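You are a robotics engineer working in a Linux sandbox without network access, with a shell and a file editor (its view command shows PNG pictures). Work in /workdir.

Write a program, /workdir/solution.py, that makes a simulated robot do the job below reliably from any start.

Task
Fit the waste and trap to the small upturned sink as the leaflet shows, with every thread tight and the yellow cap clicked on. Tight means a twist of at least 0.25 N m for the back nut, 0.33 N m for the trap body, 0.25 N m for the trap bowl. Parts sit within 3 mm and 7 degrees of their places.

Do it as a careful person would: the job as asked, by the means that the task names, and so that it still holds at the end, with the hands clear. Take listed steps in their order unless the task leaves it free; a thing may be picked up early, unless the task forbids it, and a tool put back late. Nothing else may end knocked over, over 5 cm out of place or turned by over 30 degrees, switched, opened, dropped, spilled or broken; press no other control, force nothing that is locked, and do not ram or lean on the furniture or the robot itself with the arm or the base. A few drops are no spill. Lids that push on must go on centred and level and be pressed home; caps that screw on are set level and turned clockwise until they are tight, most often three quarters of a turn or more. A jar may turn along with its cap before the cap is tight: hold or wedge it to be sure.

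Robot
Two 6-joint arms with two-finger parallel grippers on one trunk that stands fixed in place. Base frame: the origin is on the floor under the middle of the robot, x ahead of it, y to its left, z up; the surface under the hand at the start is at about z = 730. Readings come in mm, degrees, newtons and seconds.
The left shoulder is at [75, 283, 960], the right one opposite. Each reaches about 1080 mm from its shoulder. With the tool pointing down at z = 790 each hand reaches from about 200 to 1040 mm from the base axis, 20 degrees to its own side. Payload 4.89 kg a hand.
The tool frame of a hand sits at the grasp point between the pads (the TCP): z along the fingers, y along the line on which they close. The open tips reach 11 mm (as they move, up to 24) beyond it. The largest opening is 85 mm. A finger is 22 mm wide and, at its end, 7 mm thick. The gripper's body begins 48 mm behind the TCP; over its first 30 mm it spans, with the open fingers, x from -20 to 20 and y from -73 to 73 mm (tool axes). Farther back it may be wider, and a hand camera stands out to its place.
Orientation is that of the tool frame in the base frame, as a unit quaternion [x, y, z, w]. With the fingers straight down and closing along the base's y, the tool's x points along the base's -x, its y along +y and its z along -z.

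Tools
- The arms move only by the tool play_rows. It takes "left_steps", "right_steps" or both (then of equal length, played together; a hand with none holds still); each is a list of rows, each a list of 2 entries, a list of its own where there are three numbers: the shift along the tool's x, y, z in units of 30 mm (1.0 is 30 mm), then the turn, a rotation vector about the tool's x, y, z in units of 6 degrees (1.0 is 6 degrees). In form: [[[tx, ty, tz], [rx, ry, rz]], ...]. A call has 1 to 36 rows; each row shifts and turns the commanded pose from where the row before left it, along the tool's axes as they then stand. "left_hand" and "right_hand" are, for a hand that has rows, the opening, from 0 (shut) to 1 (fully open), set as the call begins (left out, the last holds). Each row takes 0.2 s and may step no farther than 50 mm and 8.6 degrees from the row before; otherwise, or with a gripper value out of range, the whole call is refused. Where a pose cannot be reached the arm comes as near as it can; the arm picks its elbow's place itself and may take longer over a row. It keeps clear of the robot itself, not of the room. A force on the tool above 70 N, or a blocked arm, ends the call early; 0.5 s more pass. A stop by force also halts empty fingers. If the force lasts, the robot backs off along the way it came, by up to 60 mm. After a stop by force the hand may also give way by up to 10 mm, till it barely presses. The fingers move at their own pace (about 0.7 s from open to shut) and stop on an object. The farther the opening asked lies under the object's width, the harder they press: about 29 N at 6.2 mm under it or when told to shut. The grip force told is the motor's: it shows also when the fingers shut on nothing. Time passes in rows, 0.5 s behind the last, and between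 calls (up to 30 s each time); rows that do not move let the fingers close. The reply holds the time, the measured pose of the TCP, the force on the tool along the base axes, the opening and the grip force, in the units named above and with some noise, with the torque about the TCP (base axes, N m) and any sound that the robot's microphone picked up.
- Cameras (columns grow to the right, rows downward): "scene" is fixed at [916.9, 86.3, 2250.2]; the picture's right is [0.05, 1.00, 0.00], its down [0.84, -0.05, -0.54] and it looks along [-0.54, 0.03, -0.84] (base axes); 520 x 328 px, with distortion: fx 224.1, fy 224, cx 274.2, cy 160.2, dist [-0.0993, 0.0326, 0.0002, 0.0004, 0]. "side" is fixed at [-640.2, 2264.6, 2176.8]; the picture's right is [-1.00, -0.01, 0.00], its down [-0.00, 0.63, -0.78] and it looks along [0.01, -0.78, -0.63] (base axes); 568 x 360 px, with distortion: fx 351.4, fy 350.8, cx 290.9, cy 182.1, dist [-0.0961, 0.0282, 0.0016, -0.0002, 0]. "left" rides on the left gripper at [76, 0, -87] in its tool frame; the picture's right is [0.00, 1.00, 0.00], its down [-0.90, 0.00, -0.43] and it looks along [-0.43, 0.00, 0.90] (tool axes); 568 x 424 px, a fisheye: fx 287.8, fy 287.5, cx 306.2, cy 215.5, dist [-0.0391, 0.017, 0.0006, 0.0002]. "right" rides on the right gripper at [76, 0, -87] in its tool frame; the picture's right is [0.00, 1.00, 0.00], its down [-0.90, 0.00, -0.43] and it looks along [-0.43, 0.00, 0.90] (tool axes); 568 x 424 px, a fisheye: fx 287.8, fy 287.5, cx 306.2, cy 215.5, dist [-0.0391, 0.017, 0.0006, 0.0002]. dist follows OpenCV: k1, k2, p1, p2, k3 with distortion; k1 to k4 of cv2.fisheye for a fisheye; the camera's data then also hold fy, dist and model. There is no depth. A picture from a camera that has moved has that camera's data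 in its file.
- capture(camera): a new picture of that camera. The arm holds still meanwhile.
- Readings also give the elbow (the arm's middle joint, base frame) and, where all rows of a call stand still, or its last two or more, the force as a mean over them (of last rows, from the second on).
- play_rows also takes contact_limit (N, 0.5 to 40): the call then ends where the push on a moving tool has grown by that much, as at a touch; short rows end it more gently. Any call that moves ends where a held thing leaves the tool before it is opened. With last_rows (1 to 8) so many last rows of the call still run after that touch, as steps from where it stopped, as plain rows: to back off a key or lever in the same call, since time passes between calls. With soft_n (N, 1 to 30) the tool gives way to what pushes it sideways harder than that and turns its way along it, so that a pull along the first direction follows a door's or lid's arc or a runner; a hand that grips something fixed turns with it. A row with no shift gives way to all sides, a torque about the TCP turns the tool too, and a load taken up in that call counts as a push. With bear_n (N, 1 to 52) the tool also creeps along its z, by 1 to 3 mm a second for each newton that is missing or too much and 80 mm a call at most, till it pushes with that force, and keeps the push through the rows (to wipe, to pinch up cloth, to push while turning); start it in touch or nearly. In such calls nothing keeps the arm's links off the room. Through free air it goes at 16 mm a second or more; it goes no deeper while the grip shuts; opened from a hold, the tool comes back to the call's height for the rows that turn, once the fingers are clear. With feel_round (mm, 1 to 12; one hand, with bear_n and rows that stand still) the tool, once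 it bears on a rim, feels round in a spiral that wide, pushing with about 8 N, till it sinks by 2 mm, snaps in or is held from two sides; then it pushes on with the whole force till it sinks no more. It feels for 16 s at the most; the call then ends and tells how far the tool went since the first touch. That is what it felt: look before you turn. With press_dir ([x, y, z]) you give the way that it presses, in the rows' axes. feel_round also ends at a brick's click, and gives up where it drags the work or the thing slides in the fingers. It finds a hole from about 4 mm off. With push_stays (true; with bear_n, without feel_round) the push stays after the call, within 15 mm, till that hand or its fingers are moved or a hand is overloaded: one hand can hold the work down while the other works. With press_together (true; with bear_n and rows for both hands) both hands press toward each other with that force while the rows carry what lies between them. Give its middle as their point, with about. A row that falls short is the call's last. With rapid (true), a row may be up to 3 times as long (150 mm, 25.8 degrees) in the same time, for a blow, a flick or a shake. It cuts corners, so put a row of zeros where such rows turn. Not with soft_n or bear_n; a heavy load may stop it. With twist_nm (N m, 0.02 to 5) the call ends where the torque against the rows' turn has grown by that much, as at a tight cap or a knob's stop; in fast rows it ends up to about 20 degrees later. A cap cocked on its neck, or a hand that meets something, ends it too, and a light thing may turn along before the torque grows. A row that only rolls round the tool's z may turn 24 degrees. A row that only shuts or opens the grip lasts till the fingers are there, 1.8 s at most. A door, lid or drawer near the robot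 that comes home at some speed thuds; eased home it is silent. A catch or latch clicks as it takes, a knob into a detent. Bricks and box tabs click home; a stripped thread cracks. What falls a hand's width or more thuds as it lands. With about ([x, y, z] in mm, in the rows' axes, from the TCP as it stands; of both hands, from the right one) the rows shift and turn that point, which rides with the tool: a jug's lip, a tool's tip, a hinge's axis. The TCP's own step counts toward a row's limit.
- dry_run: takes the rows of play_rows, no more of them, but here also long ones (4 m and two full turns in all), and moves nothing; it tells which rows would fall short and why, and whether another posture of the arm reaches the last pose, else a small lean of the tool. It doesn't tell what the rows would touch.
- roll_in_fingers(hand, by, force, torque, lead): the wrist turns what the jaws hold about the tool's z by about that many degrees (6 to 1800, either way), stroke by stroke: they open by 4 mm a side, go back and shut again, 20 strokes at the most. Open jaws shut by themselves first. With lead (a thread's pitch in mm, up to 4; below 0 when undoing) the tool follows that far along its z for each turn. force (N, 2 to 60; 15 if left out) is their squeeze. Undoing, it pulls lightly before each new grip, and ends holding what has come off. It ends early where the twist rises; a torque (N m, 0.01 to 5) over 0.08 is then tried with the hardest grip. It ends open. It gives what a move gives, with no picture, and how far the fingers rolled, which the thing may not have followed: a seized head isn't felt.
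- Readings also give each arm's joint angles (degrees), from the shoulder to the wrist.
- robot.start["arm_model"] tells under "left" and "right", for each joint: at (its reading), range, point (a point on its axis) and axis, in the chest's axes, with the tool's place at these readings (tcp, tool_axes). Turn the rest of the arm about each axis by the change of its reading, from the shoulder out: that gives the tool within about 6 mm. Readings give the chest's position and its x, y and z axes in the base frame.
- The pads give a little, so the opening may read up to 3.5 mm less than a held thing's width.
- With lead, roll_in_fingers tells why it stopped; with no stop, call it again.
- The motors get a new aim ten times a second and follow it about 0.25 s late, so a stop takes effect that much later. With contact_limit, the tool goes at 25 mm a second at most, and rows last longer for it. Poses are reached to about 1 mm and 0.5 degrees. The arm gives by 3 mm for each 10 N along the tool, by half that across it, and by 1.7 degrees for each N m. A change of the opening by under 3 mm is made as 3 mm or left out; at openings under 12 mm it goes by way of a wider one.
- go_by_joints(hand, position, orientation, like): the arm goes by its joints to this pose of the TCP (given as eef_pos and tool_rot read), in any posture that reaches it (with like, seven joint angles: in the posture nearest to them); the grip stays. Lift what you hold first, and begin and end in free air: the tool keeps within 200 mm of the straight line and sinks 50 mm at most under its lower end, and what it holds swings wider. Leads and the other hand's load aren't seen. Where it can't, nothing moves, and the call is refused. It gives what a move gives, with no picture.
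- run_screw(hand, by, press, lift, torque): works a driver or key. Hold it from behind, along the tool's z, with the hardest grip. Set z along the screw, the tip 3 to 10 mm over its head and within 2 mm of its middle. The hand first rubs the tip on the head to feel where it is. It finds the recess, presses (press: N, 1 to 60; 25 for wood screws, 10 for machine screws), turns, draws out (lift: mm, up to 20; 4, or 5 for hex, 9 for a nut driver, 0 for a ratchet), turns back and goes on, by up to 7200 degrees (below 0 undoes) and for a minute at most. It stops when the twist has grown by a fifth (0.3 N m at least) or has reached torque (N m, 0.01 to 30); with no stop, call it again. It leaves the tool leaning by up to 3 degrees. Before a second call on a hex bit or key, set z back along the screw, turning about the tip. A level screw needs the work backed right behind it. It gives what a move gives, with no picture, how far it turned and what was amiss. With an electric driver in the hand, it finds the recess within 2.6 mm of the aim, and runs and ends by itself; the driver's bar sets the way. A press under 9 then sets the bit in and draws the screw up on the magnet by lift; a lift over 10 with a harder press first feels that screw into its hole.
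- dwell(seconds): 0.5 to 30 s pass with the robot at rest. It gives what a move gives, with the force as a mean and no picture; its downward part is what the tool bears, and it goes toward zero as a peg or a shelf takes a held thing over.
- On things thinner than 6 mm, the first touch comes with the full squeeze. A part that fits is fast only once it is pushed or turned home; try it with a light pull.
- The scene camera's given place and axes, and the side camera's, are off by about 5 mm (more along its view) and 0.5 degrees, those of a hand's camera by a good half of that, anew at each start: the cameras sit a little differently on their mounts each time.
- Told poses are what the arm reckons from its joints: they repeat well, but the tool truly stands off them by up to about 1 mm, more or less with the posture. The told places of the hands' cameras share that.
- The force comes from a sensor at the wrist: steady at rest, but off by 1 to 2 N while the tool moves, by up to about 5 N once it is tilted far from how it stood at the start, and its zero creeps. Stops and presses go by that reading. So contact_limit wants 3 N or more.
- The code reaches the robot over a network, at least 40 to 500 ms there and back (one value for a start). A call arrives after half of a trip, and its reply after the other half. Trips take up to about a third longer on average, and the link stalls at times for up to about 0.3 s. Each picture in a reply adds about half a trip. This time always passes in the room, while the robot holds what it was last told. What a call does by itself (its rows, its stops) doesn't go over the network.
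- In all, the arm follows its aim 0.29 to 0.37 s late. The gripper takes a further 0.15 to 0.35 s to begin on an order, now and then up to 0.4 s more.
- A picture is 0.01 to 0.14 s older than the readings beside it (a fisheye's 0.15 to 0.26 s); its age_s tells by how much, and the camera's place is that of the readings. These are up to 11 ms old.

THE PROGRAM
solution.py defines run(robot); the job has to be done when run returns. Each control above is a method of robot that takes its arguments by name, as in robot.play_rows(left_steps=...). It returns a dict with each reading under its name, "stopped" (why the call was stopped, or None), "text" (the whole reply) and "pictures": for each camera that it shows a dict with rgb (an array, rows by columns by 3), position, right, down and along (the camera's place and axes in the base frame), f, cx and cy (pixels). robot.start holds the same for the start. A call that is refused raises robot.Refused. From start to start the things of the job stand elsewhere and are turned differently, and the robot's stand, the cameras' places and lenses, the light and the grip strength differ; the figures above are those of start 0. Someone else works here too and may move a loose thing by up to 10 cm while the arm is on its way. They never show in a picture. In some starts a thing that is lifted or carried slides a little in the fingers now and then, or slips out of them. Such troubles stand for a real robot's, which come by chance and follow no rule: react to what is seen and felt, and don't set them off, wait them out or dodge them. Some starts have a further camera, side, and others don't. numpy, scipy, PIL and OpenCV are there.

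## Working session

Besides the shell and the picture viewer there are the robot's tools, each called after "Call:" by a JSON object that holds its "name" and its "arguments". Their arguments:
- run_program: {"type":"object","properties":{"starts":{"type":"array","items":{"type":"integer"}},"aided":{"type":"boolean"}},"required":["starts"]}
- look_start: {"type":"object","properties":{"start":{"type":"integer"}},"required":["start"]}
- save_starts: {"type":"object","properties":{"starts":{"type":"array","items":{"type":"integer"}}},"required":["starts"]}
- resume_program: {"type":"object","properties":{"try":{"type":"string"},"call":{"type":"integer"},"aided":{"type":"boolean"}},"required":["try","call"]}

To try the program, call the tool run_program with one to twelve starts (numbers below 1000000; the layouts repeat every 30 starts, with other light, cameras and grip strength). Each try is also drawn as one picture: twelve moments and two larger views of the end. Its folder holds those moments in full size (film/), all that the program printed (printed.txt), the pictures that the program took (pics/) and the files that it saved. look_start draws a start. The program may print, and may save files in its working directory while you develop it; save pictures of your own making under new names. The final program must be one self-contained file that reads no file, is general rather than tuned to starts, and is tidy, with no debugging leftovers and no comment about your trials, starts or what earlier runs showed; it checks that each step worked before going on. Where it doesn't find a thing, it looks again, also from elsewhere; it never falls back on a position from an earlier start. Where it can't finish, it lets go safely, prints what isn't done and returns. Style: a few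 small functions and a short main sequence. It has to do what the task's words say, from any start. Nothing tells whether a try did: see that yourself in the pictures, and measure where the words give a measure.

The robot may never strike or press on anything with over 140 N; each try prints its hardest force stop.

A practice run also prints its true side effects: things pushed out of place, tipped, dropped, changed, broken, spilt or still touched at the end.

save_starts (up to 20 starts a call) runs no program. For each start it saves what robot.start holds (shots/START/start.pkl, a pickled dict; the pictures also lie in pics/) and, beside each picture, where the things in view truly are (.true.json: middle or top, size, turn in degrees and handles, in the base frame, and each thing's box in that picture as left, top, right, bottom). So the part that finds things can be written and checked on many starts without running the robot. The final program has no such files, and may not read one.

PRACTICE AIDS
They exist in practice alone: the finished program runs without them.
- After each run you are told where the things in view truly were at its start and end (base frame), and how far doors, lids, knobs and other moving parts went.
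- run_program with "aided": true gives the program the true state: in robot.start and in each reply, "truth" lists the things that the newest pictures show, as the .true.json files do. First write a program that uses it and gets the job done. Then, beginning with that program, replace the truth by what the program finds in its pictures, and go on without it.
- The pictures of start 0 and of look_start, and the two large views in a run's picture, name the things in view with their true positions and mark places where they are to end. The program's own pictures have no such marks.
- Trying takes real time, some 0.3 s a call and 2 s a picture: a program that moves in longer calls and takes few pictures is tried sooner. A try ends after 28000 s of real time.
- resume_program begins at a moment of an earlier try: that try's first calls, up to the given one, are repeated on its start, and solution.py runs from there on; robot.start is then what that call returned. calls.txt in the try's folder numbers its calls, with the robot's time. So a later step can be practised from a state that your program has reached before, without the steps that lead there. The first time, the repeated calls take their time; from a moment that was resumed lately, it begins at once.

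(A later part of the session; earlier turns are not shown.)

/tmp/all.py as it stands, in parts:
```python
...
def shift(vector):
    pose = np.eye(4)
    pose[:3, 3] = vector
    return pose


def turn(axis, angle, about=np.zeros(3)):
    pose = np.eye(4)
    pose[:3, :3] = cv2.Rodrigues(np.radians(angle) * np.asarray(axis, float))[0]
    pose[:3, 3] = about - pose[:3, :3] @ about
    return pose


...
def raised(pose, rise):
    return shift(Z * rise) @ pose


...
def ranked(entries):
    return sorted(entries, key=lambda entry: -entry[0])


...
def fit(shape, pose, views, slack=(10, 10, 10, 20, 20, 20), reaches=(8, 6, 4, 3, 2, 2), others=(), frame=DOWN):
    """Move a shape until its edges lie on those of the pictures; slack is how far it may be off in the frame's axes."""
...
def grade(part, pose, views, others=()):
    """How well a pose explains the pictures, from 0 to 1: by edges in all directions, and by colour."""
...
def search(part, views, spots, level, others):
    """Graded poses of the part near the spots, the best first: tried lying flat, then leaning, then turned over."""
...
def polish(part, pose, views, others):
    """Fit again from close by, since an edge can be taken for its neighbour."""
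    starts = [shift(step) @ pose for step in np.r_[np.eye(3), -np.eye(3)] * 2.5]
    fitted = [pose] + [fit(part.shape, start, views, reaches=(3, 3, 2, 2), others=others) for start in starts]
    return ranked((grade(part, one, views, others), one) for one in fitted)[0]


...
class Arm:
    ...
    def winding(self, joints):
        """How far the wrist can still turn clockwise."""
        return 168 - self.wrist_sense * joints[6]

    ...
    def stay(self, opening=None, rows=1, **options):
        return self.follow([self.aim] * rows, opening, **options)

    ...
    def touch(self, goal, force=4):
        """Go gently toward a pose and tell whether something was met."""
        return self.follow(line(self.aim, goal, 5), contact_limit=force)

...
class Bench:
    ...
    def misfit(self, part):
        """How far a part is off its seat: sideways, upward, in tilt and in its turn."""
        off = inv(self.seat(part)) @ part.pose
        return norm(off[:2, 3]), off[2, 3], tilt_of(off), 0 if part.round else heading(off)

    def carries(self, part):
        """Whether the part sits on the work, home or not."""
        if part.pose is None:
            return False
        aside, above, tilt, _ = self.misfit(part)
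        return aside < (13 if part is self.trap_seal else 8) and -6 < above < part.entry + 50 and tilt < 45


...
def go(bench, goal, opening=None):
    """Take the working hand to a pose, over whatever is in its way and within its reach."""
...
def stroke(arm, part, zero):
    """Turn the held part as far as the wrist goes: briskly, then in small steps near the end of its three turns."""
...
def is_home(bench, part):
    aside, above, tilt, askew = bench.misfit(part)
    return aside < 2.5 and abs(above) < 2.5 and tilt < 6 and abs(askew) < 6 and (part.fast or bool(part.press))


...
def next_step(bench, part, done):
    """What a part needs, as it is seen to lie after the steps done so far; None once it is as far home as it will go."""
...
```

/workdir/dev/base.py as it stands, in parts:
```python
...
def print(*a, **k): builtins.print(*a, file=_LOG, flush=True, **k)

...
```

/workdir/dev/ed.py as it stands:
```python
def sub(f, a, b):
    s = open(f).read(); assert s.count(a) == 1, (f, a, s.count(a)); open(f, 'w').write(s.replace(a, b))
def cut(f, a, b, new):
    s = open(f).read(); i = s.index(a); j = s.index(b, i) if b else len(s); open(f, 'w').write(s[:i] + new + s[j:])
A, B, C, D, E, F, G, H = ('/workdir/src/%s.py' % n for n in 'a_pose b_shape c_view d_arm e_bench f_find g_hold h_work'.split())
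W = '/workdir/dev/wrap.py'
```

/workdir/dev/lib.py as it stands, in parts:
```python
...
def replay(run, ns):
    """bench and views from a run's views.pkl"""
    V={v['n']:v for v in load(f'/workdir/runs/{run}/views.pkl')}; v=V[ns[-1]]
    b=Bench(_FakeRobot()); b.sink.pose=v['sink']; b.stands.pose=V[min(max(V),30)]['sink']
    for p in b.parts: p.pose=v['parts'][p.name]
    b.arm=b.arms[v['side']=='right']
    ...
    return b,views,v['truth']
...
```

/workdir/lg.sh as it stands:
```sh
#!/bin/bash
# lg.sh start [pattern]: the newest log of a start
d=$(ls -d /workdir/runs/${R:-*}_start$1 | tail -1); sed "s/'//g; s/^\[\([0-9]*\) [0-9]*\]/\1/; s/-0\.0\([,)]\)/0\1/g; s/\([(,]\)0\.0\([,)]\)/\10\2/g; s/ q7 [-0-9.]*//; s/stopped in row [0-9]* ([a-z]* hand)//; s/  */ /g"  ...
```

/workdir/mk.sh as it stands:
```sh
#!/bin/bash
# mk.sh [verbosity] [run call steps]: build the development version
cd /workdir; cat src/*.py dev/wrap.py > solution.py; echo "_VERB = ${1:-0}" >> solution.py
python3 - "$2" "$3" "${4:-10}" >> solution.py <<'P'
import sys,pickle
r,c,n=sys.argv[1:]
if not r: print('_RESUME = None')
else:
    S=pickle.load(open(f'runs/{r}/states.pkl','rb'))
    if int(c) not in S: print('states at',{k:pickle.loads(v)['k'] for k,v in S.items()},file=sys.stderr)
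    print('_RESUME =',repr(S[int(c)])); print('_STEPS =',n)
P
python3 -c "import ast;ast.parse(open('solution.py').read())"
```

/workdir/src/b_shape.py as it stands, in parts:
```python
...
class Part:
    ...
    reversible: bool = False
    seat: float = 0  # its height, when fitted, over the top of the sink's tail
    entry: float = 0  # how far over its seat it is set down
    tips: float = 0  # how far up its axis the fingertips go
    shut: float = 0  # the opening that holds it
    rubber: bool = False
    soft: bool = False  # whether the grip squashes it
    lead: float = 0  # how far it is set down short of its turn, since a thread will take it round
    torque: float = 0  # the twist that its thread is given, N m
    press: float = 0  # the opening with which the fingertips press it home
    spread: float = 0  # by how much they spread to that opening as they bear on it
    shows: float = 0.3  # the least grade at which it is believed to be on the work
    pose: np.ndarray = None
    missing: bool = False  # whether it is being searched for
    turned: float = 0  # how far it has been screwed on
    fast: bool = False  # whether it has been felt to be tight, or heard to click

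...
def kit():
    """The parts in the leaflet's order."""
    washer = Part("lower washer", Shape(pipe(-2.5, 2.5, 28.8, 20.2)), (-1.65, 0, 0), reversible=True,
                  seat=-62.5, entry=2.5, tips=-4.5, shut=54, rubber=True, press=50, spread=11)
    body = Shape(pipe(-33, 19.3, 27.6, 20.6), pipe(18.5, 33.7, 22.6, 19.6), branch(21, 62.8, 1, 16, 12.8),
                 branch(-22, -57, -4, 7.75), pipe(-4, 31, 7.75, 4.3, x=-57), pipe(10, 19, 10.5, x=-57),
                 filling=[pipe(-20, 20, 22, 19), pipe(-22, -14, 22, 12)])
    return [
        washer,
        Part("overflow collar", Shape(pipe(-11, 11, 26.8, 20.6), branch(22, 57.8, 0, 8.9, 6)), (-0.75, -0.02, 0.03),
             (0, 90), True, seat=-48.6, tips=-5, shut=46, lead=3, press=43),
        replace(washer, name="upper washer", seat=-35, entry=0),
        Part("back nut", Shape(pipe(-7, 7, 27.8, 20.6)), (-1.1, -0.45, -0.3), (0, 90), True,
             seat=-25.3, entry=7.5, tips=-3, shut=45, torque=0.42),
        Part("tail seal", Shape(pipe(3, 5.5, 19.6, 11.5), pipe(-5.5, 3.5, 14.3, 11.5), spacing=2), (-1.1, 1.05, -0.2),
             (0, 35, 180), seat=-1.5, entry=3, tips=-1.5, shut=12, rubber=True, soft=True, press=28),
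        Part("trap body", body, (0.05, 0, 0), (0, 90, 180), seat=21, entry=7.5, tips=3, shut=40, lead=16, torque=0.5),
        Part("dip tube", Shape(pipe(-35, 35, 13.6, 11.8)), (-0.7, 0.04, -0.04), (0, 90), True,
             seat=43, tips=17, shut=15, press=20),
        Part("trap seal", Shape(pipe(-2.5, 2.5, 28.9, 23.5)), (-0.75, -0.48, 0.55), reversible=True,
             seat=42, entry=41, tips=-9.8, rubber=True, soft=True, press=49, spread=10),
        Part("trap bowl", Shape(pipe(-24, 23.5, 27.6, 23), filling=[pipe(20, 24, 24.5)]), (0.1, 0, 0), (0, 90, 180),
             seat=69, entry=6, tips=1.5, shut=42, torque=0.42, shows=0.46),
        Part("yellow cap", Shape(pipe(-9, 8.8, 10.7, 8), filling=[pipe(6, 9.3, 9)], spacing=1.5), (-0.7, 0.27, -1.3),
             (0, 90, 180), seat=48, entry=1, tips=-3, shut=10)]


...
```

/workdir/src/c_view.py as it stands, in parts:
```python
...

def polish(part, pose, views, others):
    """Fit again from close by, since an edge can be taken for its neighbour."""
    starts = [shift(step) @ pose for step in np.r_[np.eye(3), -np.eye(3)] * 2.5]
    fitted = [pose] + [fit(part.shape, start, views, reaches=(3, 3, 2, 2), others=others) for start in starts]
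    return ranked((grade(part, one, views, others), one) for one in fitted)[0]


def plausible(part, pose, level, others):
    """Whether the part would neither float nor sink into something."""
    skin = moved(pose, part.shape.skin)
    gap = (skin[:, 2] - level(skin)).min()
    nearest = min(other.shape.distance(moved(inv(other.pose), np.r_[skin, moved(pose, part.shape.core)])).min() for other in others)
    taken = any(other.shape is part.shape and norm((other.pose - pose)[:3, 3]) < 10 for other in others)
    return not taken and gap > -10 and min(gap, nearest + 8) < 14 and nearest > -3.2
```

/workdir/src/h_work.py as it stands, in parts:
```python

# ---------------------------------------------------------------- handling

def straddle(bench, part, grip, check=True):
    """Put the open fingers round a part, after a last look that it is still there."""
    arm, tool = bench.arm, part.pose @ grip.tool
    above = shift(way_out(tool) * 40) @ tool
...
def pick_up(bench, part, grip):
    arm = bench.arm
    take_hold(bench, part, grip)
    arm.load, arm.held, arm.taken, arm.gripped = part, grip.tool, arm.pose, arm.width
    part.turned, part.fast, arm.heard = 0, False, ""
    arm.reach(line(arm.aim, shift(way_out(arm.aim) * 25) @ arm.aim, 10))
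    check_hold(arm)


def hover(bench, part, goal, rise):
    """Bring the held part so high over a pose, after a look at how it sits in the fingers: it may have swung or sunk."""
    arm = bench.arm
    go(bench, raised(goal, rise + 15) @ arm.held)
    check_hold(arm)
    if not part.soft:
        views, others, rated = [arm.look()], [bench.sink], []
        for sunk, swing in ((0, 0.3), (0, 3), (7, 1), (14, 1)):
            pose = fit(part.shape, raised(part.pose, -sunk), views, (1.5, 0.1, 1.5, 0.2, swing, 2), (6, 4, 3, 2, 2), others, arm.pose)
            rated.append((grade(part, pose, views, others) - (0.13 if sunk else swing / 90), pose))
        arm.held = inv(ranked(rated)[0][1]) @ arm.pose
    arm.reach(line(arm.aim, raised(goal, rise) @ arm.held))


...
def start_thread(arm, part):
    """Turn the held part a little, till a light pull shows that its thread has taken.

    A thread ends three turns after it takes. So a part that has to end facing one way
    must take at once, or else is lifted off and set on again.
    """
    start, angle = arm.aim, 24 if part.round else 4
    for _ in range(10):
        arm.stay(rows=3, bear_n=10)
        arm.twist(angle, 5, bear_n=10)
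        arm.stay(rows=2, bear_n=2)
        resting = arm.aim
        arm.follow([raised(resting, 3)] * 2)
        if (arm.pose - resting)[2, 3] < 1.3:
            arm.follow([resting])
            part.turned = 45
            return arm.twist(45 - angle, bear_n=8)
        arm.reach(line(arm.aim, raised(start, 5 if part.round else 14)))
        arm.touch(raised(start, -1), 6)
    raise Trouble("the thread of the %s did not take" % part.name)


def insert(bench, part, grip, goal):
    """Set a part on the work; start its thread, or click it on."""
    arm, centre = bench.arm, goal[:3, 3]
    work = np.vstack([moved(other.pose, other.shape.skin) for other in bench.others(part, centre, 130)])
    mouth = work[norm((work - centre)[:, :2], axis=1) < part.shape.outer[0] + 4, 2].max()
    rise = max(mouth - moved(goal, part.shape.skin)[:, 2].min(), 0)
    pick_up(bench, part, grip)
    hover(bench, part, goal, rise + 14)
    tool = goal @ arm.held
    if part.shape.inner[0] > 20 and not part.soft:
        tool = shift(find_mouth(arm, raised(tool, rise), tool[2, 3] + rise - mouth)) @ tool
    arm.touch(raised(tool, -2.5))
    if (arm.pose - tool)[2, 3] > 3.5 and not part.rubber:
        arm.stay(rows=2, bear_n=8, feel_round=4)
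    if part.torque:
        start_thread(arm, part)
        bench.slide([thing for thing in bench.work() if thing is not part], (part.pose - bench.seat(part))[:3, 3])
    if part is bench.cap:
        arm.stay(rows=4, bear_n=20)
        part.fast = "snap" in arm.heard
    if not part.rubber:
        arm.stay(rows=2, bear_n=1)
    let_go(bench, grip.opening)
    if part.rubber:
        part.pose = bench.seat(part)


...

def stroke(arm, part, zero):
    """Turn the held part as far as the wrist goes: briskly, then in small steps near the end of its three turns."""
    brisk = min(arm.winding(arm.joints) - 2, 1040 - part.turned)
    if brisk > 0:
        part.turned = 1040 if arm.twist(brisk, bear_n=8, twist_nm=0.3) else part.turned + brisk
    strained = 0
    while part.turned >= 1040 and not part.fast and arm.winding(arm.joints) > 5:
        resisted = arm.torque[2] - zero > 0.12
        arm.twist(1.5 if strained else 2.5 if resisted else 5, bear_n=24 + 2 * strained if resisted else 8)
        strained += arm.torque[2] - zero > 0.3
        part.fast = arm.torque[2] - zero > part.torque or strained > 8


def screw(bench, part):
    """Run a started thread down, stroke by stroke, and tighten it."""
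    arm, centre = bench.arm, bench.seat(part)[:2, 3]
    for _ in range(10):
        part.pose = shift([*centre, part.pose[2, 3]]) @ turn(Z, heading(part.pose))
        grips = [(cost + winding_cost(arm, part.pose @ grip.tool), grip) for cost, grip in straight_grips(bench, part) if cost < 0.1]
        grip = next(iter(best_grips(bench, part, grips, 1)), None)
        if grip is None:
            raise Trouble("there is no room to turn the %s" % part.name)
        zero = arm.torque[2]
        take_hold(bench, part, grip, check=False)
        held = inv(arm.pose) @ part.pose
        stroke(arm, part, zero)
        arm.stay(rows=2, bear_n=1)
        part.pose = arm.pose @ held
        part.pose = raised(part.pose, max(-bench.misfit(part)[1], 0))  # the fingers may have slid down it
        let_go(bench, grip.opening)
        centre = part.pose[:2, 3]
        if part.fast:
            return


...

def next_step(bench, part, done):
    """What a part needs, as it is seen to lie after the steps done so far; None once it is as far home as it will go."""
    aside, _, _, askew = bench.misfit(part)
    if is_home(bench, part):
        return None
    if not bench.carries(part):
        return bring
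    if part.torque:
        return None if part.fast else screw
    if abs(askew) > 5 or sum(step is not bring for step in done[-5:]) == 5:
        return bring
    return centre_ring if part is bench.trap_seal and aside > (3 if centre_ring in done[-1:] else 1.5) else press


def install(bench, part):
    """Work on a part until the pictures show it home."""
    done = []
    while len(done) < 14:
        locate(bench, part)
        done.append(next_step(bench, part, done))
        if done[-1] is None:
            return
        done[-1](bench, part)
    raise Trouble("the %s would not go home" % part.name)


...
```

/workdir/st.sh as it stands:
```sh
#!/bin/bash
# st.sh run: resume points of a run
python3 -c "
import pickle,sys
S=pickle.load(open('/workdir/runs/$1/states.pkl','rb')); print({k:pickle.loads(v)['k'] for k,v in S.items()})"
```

View /tmp/a.png

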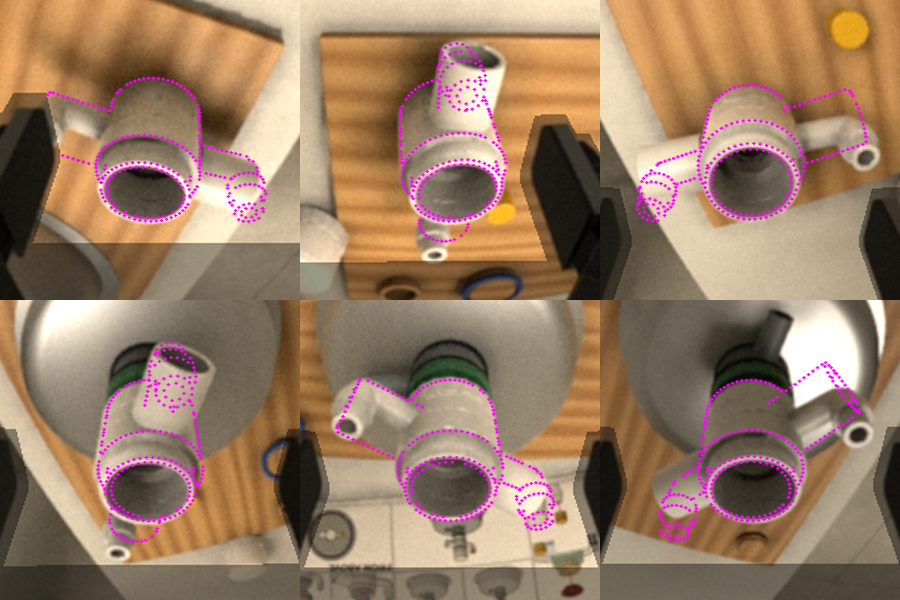

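```bash
cd /workdir/dev; python3 - <<'E'
from ed import *
cut(C,'def polish','def plausible','''def polish(part, pose, views, others):
    """Fit again from close by, since an edge can be taken for its neighbour, and one branch for another."""
    if not part.round:
        starts = [pose @ turn(Z, way + spin) for way in (0, 180) for spin in (-14, -7, 0, 7, 14)]
        fitted = [pose] + [fit(part.shape, start, views, others=others) for start in starts]
        pose = max(fitted, key=lambda one: grade(part, one, views, others))
    starts = [shift(step) @ pose for step in np.r_[np.eye(3), -np.eye(3)] * 2.5]
    fitted = [pose] + [fit(part.shape, start, views, reaches=(3, 3, 2, 2), others=others) for start in starts]
    return ranked((grade(part, one, views, others), one) for one in fitted)[0]


''')
E
cd ..; ./st.sh 089_start160 | cut -c1-200; ./st.sh 089_start158 | cut -c1-200
for d in runs/08[389]_start*; do grep -h 'examine trap body.*mis' $d/log.txt | sed 's/.* v[0-9]* \([0-9.]*\) .*mis([^,]*,\([^,]*\),[^,]*,\([^)]*\)).*/\3/' | head -2 | tr '\n' ' '; echo -n '| '; done; ./mk.sh 1 089_start160 330 1
```

```text
{69: 0, 94: 0, 100: 1, 125: 1, 131: 2, 155: 2, 161: 3, 192: 3, 247: 3, 253: 4, 272: 4, 278: 5, 299: 5, 330: 5, 401: 5, 407: 5, 424: 5, 430: 6, 450: 6, 470: 6, 492: 6, 498: 7, 514: 7, 530: 7, 549: 7, 5
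{69: 0, 94: 0, 100: 1, 112: 1, 130: 0, 136: 1, 161: 1, 167: 2, 191: 2, 197: 3, 228: 3, 286: 3, 292: 4, 311: 4, 317: 5, 338: 5, 378: 5, 445: 5, 451: 6, 472: 6, 478: 7, 494: 7, 513: 7, 522: 7, 531: 7, 5
-29.6 0.8 | -28.0 3.2 | -29.3 2.0 | -28.0 3.0 | -29.3 2.2 | | -28.8 2.0 | | -28.0 3.2 | -28.1 3.6 | | -27.8 1.5 | -28.0 3.0 | -28.8 2.2 | -29.4 2.3 | -28.8 0.8 | -29.5 1.7 | -29.5 -0.0 | -28.4 2.5 | -29.9 0.7 | -28.0 3.2 | -28.6 4.1 | -29.8 2.1 | -30.1 1.7 | -29.1 0.5 | -28.6 3.5 | -29.3 2.6 | -28.5 2.4 | -28.5 3.8 | -28.0 2.7 | -30.0 1.8 | -30.3 -0.0 | -29.6 2.4 | -28.1 -0.8 | -29.3 1.6 | -28.8 1.4 | 
```

Call:
{"name": "resume_program", "arguments": {"try": "runs/089_start160", "call": 330, "aided": true}}

```text
start 160: the program ran to its end; ended at 970 s after 79 calls; force stops 0; side effects: none; picture: runs/090_start160/film.png
truly, at the start (base frame, mm): rubber washer middle [520.0, 220.0, 751.0], turned -90.0 degrees; overflow collar middle [659.0, 242.0, 751.0], turned 32.0 degrees; rubber washer middle [520.0, 305.0, 751.0], turned -90.0 degrees; tail seal middle [747.0, 215.0, 745.0], turned 154.0 degrees; dip tube middle [805.0, -359.0, 744.0], turned -106.0 degrees; trap seal middle [720.0, -150.0, 751.0], turned -90.0 degrees; back nut middle [609.0, 359.0, 746.0], turned -166.0 degrees; trap body middle [505.0, -254.0, 767.0], turned 144.0 degrees; trap bowl middle [642.0, -310.0, 759.0], turned -102.0 degrees; blanking cap middle [599.0, -166.0, 749.0], turned -77.0 degrees; small upturned sink middle [620.0, 35.0, 811.0], turned -90.0 degrees; wooden parts board middle [620.0, 35.0, 742.0], turned -90.0 degrees
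truly, at the end (base frame, mm): rubber washer middle [620.0, 36.0, 820.0], turned -74.0 degrees; overflow collar middle [620.0, 19.0, 834.0], turned -90.0 degrees; rubber washer middle [620.0, 35.0, 847.0], turned -123.0 degrees; tail seal middle [619.0, 35.0, 880.0], turned 151.0 degrees; dip tube middle [805.0, -359.0, 744.0], turned -106.0 degrees; trap seal middle [720.0, -150.0, 751.0], turned -90.0 degrees; back nut middle [619.0, 36.0, 857.0], turned 52.0 degrees; trap body middle [619.0, 32.0, 903.0], turned 84.0 degrees; trap bowl middle [642.0, -311.0, 759.0], turned -102.0 degrees; blanking cap middle [599.0, -166.0, 749.0], turned -77.0 degrees
The overflow collar is tight, but not quite in its place.
The trap body is tight, but not quite in its place.
The dip tube is tight, but not quite in its place.
The trap seal is tight, but not quite in its place.
The dip tube is tight, but not quite in its place.
The trap bowl is tight, but not quite in its place.
The yellow cap is tight, but not quite in its place.
```

```bash
cd /workdir; R=090 ./lg.sh 160 '.' 120 | sed 's/np.int64//' | (head -3; echo ...; tail -22)
```

```text
337 work moved (-2.0,-0.2) err (-0.9,0.2) sinkyaw -90 collar -92.8 true -90
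337 work moved (-0.6,-0.7) err (-1.5,-0.6) sinkyaw -90 collar -92.7 true -90
337 examine trap body v3 0.53 (-0.9,0,28.4) t1 y53 err(-1.1,-0.7,1.4) tt0 ty53 mis(0,7.4,1.0,143.7)
...
```

```bash
cd /workdir; R=090 ./lg.sh 160 '.' 120 | sed 's/np.int64//' | tail -19
```

```text
388 {bear_n: 8} 1 (-0.4,-0.8,43.1) F (-2.1,-0.6,7.9) Tz 0.03 w 54.8 
389 {bear_n: 8} 1 (-0.5,-0.8,43.1) F (-2.0,-0.6,7.2) Tz 0.06 w 54.8 
390 {bear_n: 8} 1 (-0.5,-0.8,43.0) F (-2.2,-0.6,7.5) Tz 0.07 w 54.8 
391 {bear_n: 8} 1 (-0.5,-0.8,43.0) F (-3.0,-1.0,8.5) Tz 0.09 w 54.8 
392 {bear_n: 8} 1 (-0.4,-0.7,42.8) F (-2.0,-0.9,7.5) Tz 0.25 w 54.8 
393 {bear_n: (24)} 1 (0.2,-0.2,40.2) F (-3.2,-1.4,13.8) Tz 0.32 w 55.2 
394 {bear_n: (26)} 1 (0.2,-0.3,39.9) F (-4.4,-2.5,21.2) Tz 0.34 w 55.2 
395 {bear_n: (28)} 1 (0.2,-0.2,39.8) F (-4.6,-3.5,25.6) Tz 0.47 w 55.2 
396 {bear_n: (30)} 1 (0.2,0.1,37.6) F (-5.4,-1.2,15.1) Tz 0.11 w 55.5 
397 {bear_n: (30)} 1 (1.3,0.6,26.2) F (-0.9,-0.9,13.0) Tz 0.2 w 55.5 
398 {bear_n: (30)} 1 (1.4,0.3,25.8) F (-2.8,-0.9,23.4) Tz 0.36 w 55.5 
399 {bear_n: (32)} 1 (1.4,0.2,25.7) F (-3.3,-4.4,29.5) Tz 0.54 w 55.5 
400 {bear_n: 1} 2 (0.7,0.3,21.9) F (1.7,2.9,-0.1) Tz 0.19 w 55.5 
402 screwed True total 1056 [0.32, 0.34, 0.47, 0.11, 0.2, 0.36, 0.54] Tz 0.54 (0.3,0.2,21.0) t1 y78 err(0.1,0,0.0) tt0 t
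408 work moved (0.6,0.5) err (0.1,-1.1) sinkyaw -91 collar -93.7 true -90
408 work moved (-0.3,-0.3) err (-0.2,-1.3) sinkyaw -91 collar -93.8 true -90
408 examine trap body v6 0.55 (-0.6,0.2,21.0) t0 y83 err(-0.5,0,0) tt0 ty84 mis(0,0.0,0,174.3)
408 == DONE trap body
409 END robot time 969.9
```

```bash
cd /workdir/dev; python3 - <<'E'
from ed import *
cut(H,'def stroke','def screw','''def stroke(arm, part, zero):
    """Turn the held part as far as the wrist goes: briskly, then in small steps near the end of its three turns.

    The hand bears down as the twist grows, and harder where it stalls, so that the sink does not turn along.
    """
    brisk = min(arm.winding(arm.joints) - 2, NEARLY_HOME - part.turned)
    if brisk > 0:
        part.turned = NEARLY_HOME if arm.twist(brisk, bear_n=8, twist_nm=0.3) else part.turned + brisk
    stalls, twist, slipped = 0, arm.torque[2] - zero, arm.pose[2, 3] - 5
    while part.turned >= NEARLY_HOME and not part.fast and arm.winding(arm.joints) > 5 and arm.pose[2, 3] > slipped:
        arm.twist(1.5 if twist > 0.3 else 2.5 if twist > 0.12 else 5, bear_n=24 + 1.5 * stalls if twist > 0.12 else 8)
        before, twist = twist, arm.torque[2] - zero
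        stalls += 0.3 < twist < before + 0.04
        part.fast = twist > part.torque + 0.17 or stalls > 6


''')
sub(H,'''# ---------------------------------------------------------------- handling
''','''# ---------------------------------------------------------------- handling

STARTED, NEARLY_HOME = 45, 1040  # how far a part is turned to start its thread, and before it is tightened

''')
sub(H,'''            part.turned = 45
            return arm.twist(45 - angle, bear_n=8)''','''            part.turned = STARTED
            return arm.twist(STARTED - angle, bear_n=8)''')
sub(H,'''    part.turned, part.fast, arm.heard = 0, False, ""
''','''    if part.turned == STARTED:
        arm.twist(-STARTED - 15, 8)
    part.turned, part.fast, arm.heard = 0, False, ""
''')
sub(H,'''    if not bench.carries(part):
        return bring
    if part.torque:
''','''    if not bench.carries(part) or part is bench.body and part.turned == STARTED and abs(askew + STARTED - part.lead) > 5:
        return bring
    if part.torque:
''')
sub(B,"shut=45, torque=0.42","shut=45, torque=0.25"); sub(B,"lead=16, torque=0.5","lead=16, torque=0.33"); sub(B,"shut=42, torque=0.42","shut=42, torque=0.25")
sub(B,"# the twist that its thread is given, N m","# the least twist at which its thread is tight, N m")
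E
cd ..; ./mk.sh 1 089_start160 330 1
```

```text
(no output)
```

Call:
{"name": "resume_program", "arguments": {"try": "runs/089_start160", "call": 330, "aided": true}}

```text
start 160: the program ran to its end; ended at 1039 s after 117 calls; force stops 0; side effects: none; picture: runs/091_start160/film.png
truly, at the start (base frame, mm): rubber washer middle [520.0, 220.0, 751.0], turned -90.0 degrees; overflow collar middle [659.0, 242.0, 751.0], turned 32.0 degrees; rubber washer middle [520.0, 305.0, 751.0], turned -90.0 degrees; tail seal middle [747.0, 215.0, 745.0], turned 154.0 degrees; dip tube middle [805.0, -359.0, 744.0], turned -106.0 degrees; trap seal middle [720.0, -150.0, 751.0], turned -90.0 degrees; back nut middle [609.0, 359.0, 746.0], turned -166.0 degrees; trap body middle [505.0, -254.0, 767.0], turned 144.0 degrees; trap bowl middle [642.0, -310.0, 759.0], turned -102.0 degrees; blanking cap middle [599.0, -166.0, 749.0], turned -77.0 degrees; small upturned sink middle [620.0, 35.0, 811.0], turned -90.0 degrees; wooden parts board middle [620.0, 35.0, 742.0], turned -90.0 degrees
truly, at the end (base frame, mm): rubber washer middle [619.0, 37.0, 820.0], turned -74.0 degrees; overflow collar middle [619.0, 20.0, 834.0], turned -90.0 degrees; rubber washer middle [619.0, 36.0, 847.0], turned -123.0 degrees; dip tube middle [805.0, -359.0, 744.0], turned -106.0 degrees; trap seal middle [720.0, -150.0, 751.0], turned -90.0 degrees; back nut middle [619.0, 37.0, 857.0], turned 52.0 degrees; trap body middle [619.0, 40.0, 903.0], turned -88.0 degrees; trap bowl middle [642.0, -311.0, 759.0], turned -102.0 degrees; blanking cap middle [599.0, -166.0, 749.0], turned -77.0 degrees
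The overflow collar is tight, but not quite in its place.
The dip tube is tight, but not quite in its place.
The trap seal is tight, but not quite in its place.
The dip tube is tight, but not quite in its place.
The trap bowl is tight, but not quite in its place.
The yellow cap is tight, but not quite in its place.
```

```bash
cd /workdir; R=091 ./lg.sh 160 '.' 130 | sed 's/np.int64//; s/np.float64//' > /tmp/l.txt; grep -v 'bear_n\|contact\|work moved' /tmp/l.txt | head -14; grep 'bear_n' /tmp/l.txt | tail -7; ./mk.sh 1 089_start158 197 1
```

```text
337 examine trap body v3 0.54 (-0.9,0,28.7) t1 y53 err(-1.1,-0.7,1.8) tt0 ty53 mis(0,7.7,1.3,143.5)
339 plan seat_goals open 70 room 8.4 tilt 1 yaw 53 -> (-1,-0,28) tilt 0 yaw -75 room 8.4
344 hold w 55.2 (0,0.0,22.7) (0.00,0.00,-1.00)
346 picked w 55.2 (-0.5,0.7,53.4) t2 y113 err(-0.1,-0.3,1.4) tt1 ty113
349 in hand v5 w 55.2 slid (0.4,0,0.3) (0,1.4,0.2) (-0.9,-0.3,50.9) t0 y-75 err(0.8,-2.3,1.0) tt1 ty-74
358 bears (-1.3,-0.1,2.5) (0.01,-0.03,0.01)
362 mouth (0.8,0.1)
369 thread took after 6 calls
370 letting go (0.4,-0.2,28.7) t1 y-120 err(0.1,-2.3,1.8) tt0 ty-119 w 54.8
378 examine trap body v8 0.56 (-0.5,1.2,28.6) t1 y-119 err(-0.8,-1.0,1.6) tt0 ty-119 mis(0,7.6,0.7,-28.6)
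382 hold w 54.8 (0,0.0,22.7) (0.00,0.00,-1.00)
390 hold w 54.8 (0,0.0,22.7) (0.00,0.00,-1.00)
398 hold w 54.8 (0,0.0,22.7) (0.00,0.00,-1.00)
406 hold w 54.8 (0,0.0,22.7) (0.00,0.00,-1.00)
432 {bear_n: 8} 1 (0.2,2.3,43.0) F (1.0,2.4,8.3) Tz 0.12 w 54.8 
433 {bear_n: (24.0)} 1 (0.1,1.8,40.5) F (1.1,3.1,15.0) Tz 0.13 w 55.2 
434 {bear_n: (24.0)} 1 (0,1.8,40.2) F (-0.2,1.2,21.4) Tz 0.29 w 55.2 
435 {bear_n: (24.0)} 1 (0.1,1.9,40.1) F (0,1.3,21.3) Tz 0.38 w 55.2 
436 {bear_n: (24.0)} 1 (0.1,1.8,40.0) F (-0.3,0.5,23.2) Tz 0.45 w 55.2 
437 {bear_n: (24.0)} 1 (0.2,1.8,40.0) F (0.2,0.5,23.4) Tz 0.5 w 55.2 
438 {bear_n: 1} 2 (-0.2,1.3,40.0) F (3.3,3.1,2.1) Tz 0.09 w 55.2 
```

Call:
{"name": "resume_program", "arguments": {"try": "runs/089_start158", "call": 197, "aided": true}}

```text
start 158: the program ran to its end; ended at 722 s after 120 calls; force stops 0; side effects: none; picture: runs/092_start158/film.png
truly, at the start (base frame, mm): rubber washer middle [520.0, 220.0, 751.0], turned -90.0 degrees; overflow collar middle [625.0, 265.0, 751.0], turned 164.0 degrees; rubber washer middle [520.0, 305.0, 751.0], turned -90.0 degrees; tail seal middle [739.0, 224.0, 745.0], turned -113.0 degrees; dip tube middle [710.0, -275.0, 775.0], turned -23.0 degrees; trap seal middle [720.0, -150.0, 751.0], turned -90.0 degrees; back nut middle [639.0, 358.0, 746.0], turned -176.0 degrees; trap body middle [455.0, -257.0, 763.0], turned 69.0 degrees; trap bowl middle [650.0, -284.0, 764.0], turned 2.0 degrees; blanking cap middle [655.0, -205.0, 749.0], turned -103.0 degrees; small upturned sink middle [620.0, 35.0, 811.0], turned -90.0 degrees
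truly, at the end (base frame, mm): rubber washer middle [620.0, 35.0, 847.0], turned -100.0 degrees; overflow collar middle [618.0, 21.0, 834.0], turned -101.0 degrees; rubber washer middle [621.0, 36.0, 820.0], turned -108.0 degrees; tail seal middle [739.0, 224.0, 745.0], turned -113.0 degrees; dip tube middle [710.0, -275.0, 775.0], turned -23.0 degrees; trap seal middle [720.0, -150.0, 751.0], turned -90.0 degrees; back nut middle [621.0, 36.0, 857.0], turned -6.0 degrees; trap body middle [454.0, -257.0, 763.0], turned 69.0 degrees; trap bowl middle [650.0, -284.0, 764.0], turned 2.0 degrees; blanking cap middle [655.0, -205.0, 749.0], turned -103.0 degrees
The tail seal is tight, but not quite in its place.
The trap body is tight, but not quite in its place.
The dip tube is tight, but not quite in its place.
The trap seal is tight, but not quite in its place.
The dip tube is tight, but not quite in its place.
The trap bowl is tight, but not quite in its place.
The yellow cap is tight, but not quite in its place.
```

```bash
cd /workdir; R=092 ./lg.sh 158 '.' 130 | sed 's/np.int64//; s/np.float64//' | head -22 | tail -19
```

```text
211 hold w 55.0 (0,0.0,16.6) (0.00,0.00,-1.00)
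212 picked w 55.0 (19.5,324.1,-111.2) t20 err(0.7,-0.1,0.7) tt20
215 in hand v5 w 54.7 slid (0.2,0,-0.5) (0,0,0) (0.5,-0.4,20.9) t0 err(0.7,-0.6,-10.2) tt0
219 mouth (0,0.0)
220 {contact_limit: 4} 5 (-0.1,0.1,10.0) F (0.1,0,0.1) Tz 0.0 w 54.7 : the force 
221 {bear_n: 8, feel_round: 4} 2 (0.4,-0.3,-12.1) F (0.7,3.3,7.8) Tz -0.11 w 54.7 
222 {bear_n: 10} 3 (0.5,-0.4,-12.1) F (0.4,3.6,8.9) Tz -0.04 w 54.7 
223 {bear_n: 10} 5 (0.5,-0.7,-12.1) F (0.4,0.9,10.0) Tz 0.13 w 54.7 
224 {bear_n: 2} 2 (0.3,-0.7,-11.9) F (2.0,0.4,2.5) Tz 0.02 w 54.7 
227 {contact_limit: 6} 2 (0.2,-0.3,-12.1) F (0.4,0,0.8) Tz 0.0 w 54.7 : the force 
228 {bear_n: 10} 3 (0.3,-0.3,-12.3) F (-1.8,1.3,10.8) Tz 0.0 w 54.7 
229 {bear_n: 10} 5 (0.1,-0.8,-12.4) F (-1.4,0.6,9.0) Tz 0.1 w 54.7 
230 {bear_n: 2} 2 (0,-0.8,-12.2) F (0.1,0.2,3.4) Tz 0.02 w 54.7 
233 {contact_limit: 6} 2 (1.4,-0.6,-12.0) F (-0.5,0.1,2.1) Tz -0.02 w 54.7 
234 {bear_n: 10} 3 (1.5,-0.6,-12.3) F (-1.4,0.7,8.7) Tz -0.03 w 54.7 
235 {bear_n: 10} 5 (1.3,-1.0,-12.3) F (-1.6,-2.7,8.8) Tz 0.12 w 54.7 
236 {bear_n: 2} 2 (1.3,-0.6,-12.1) F (-0.3,-1.9,3.4) Tz 0.03 w 54.7 
239 {contact_limit: 6} 2 (0.5,-0.5,-11.6) F (1.1,0,0.6) Tz 0.0 w 54.7 : the force 
240 {bear_n: 10} 3 (0.6,-0.5,-12.1) F (0.6,1.2,10.5) Tz 0.0 w 54.7 
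```

```bash
cd /workdir; R=092 ./lg.sh 158 'work moved|examine|took|letting|screwed|TROUBLE' 130 | head -12;  R=092 ./lg.sh 158 'bear_n: 10} 5' 100 | awk '{printf "%s:%s ", $1, $9}'; R=089 ./lg.sh 158 '.' 130 | awk '$1>=203 && $1<=235' | head; grep -h -A3 'mouth' runs/08[89]_start*/log.txt | grep -c feel_round
```

```text
204 examine back nut v3 0.58 (19.0,323.6,-135.1) t20 err(0.2,0.4,1.8) tt20 
245 thread took after 24 calls
246 letting go (0.4,-0.7,-28.0) t0 err(0.6,-1.9,-10.1) tt0 w 54.7
254 work moved (0.1,1.9) err (0.7,0.3) sinkyaw -89 collar -99.7 true -100
254 work moved (0,0.0) err (0.7,0.3) sinkyaw -89 collar -99.2 true -100
254 examine back nut v8 0.52 (0.3,-0.3,-17.6) t3 err(0.5,-0.4,1.3) tt0 mis(0.8,7.7,2.7,0)
310 screwed True total 1133 [0.05, 0.11, 0.19, 0.26, 0.32, 0.37, 0.42] Tz 0.42 (0.8,0.5,-25.3) t0 err(0,-0.7,0.6) tt0
316 work moved (0.5,0) err (0.3,-0.6) sinkyaw -89 collar -100.3 true -101
316 work moved (0.1,0.1) err (0.3,-0.6) sinkyaw -89 collar -100.3 true -101
316 examine back nut v11 0.51 (1.0,0.5,-25.3) t0 err(0.2,-0.7,0.6) tt0 mis(0.2,0,0.0,0)
223:0.13 229:0.1 235:0.12 241:0.12 203 examine back nut v76 0.51 (18.9,323.3,-135.2) t20 
205 plan seat_goals open 71 room 7.9 tilt 20 yaw -86 -> (0,-0,-18) tilt 0 yaw 135 room 8.6
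211 picked w 54.7 (19.2,323.3,-110.2) t19
214 in hand v78 w 54.7 slid (-0.1,0,0.8) (0,0,0.0) (0.6,0.1,20.9) t0
218 mouth (0,0.0)
225 thread took after 6 calls
226 letting go (0.2,-0.3,-29.8) t0 w 54.7
234 work moved (0.2,1.0) err collar -101.7
234 work moved (0,0.2) err collar -101.6
234 examine back nut v81 0.53 (0.4,0.5,-17.7) t1 mis(0.4,7.6,1.4,0)
8
```

```bash
cd /workdir/dev; cat > hov.py <<'E'
from lib import *
import re,os
from multiprocessing import Pool
def one(a):
    run,n,nm,ez=a
    b,views,T=replay(run,[n]); v=views[0]
    p=min((q for q in b.parts if q.pose is not None),key=lambda q:norm(q.pose[:3,3]-v.hand[:3,3]))
    if p.soft: return None
    out=[]
    for sunk,swing in ((0,.3),(0,3),(7,1),(14,1),(-6,1),(-12,1)):
        pose=fit(p.shape,raised(p.pose,-sunk),views,(1.5,0.1,1.5,0.2,swing,2),(6,4,3,2,2),[b.sink],v.hand)
        out.append((grade(p,pose,views,[b.sink]),(pose-p.pose)[2,3]))
    return run,n,p.name,ez,out
A=[]
for d in sorted(glob.glob('/workdir/runs/083_start*')+glob.glob('/workdir/runs/08[89]_start*')+glob.glob('/workdir/runs/092_start*')):
    for l in open(d+'/log.txt'):
        m=re.search(r'in hand v(\d+) .*?(?:err\(([^)]*)\).*)?$',l)
        if m: A.append((d.split('/')[-1],int(m[1]),'',m[2]))
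with Pool(2) as P: R=[r for r in P.map(one,A) if r]
print(len(R))
for r in R:
    g=[o[0] for o in r[4]]
    if max(g[4:])-max(g[:2])>0.03 or max(g[2:4])-max(g[:2])>0.1: print(r[0],r[1],r[2],r[3],' '.join('%.2f/%.0f'%o for o in r[4]))
E
python3 hov.py | head -30
```

```text
353
083_start129 70 back nut 0.7,0.3,-5.6 0.16/-1 0.16/-0 0.23/-7 0.09/-15 0.50/7 0.09/13
083_start141 37 lower washer 1.0,1.2,-3.5 0.23/1 0.22/1 0.11/-8 0.06/-14 0.33/6 0.16/12
083_start141 53 upper washer 0.3,0.7,0.6 0.30/1 0.36/1 0.14/-6 0.08/-14 0.43/5 0.13/12
088_start144 100 trap body None 0.28/0 0.31/0 0.32/-7 0.28/-15 0.42/5 0.26/10
088_start146 83 trap body None 0.37/2 0.38/2 0.30/-6 0.35/-14 0.47/6 0.31/13
088_start147 142 yellow cap None 0.09/0 0.10/0 0.07/-7 0.12/-14 0.21/6 0.03/12
088_start148 84 trap body None 0.30/0 0.31/0 0.23/-7 0.22/-14 0.35/6 0.25/12
088_start149 109 dip tube None 0.23/0 0.17/-0 0.18/-7 0.12/-14 0.28/6 0.13/12
088_start150 80 trap body None 0.35/-1 0.35/-1 0.33/-7 0.28/-13 0.42/5 0.26/11
089_start151 80 trap body None 0.30/1 0.30/1 0.29/-6 0.25/-14 0.33/5 0.24/11
089_start152 40 lower washer None 0.18/-0 0.17/0 0.06/-7 0.06/-14 0.26/5 0.07/12
089_start152 56 upper washer None 0.17/0 0.18/0 0.09/-7 0.07/-14 0.21/5 0.04/12
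089_start152 93 dip tube None 0.33/1 0.33/1 0.25/-6 0.17/-14 0.41/5 0.20/12
089_start153 62 back nut None 0.16/-1 0.15/-1 0.20/-7 0.09/-15 0.43/6 0.12/12
089_start156 83 trap body None 0.29/-2 0.29/-2 0.33/-6 0.29/-14 0.44/5 0.29/12
089_start158 78 back nut None 0.18/-1 0.18/-0 0.08/-7 0.08/-14 0.13/6 0.49/12
089_start160 80 trap body None 0.10/-0 0.10/-0 0.14/-7 0.10/-14 0.14/7 0.14/12
089_start162 93 dip tube None 0.32/0 0.33/1 0.27/-7 0.16/-14 0.37/6 0.28/12
092_start158 5 back nut 0.7,-0.6,-10.2 0.15/0 0.15/0 0.08/-7 0.07/-14 0.14/6 0.40/13
```

```bash
cd /workdir/dev; python3 - <<'E'
from ed import *
sub(H,"for sunk, swing in ((0, 0.3), (0, 3), (7, 1), (14, 1)):","for sunk, swing in ((0, 0.3), (0, 3), (7, 1), (14, 1), (-6, 1), (-12, 1)):")
sub(H,"it may have swung or sunk.","it may have swung or slid.")
sub(H,'''    arm.touch(raised(tool, -2.5))
    if (arm.pose - tool)[2, 3] > 3.5 and not part.rubber:
        arm.stay(rows=2, bear_n=8, feel_round=4)
    if part.torque:
''','''    arm.touch(raised(tool, -2.5 if part.rubber else -10))
    if (arm.pose - tool)[2, 3] > 3.5 and not part.rubber:
        arm.stay(rows=2, bear_n=8, feel_round=4)
    if part.torque and (arm.pose - tool)[2, 3] > -7:  # lower down, the fingers would rub on the parts beneath
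''')
cut(H,'def next_step','def install','''def next_step(bench, part, done):
    """What a part needs, as it is seen to lie after the steps done so far; None once it is as far home as it will go."""
    aside, _, _, askew = bench.misfit(part)
    if is_home(bench, part):
        return None
    if not bench.carries(part) or part.torque and not part.turned:
        return bring
    if part is bench.body and part.turned == STARTED and abs(askew + STARTED - part.lead) > 5:
        return bring
    if part.torque:
        return None if part.fast else screw
    if abs(askew) > 5 or sum(step is not bring for step in done[-5:]) == 5:
        return bring
    return centre_ring if part is bench.trap_seal and aside > (3 if centre_ring in done[-1:] else 1.5) else press


''')
E
cd ..; ./mk.sh 0
```

```text
(no output)
```

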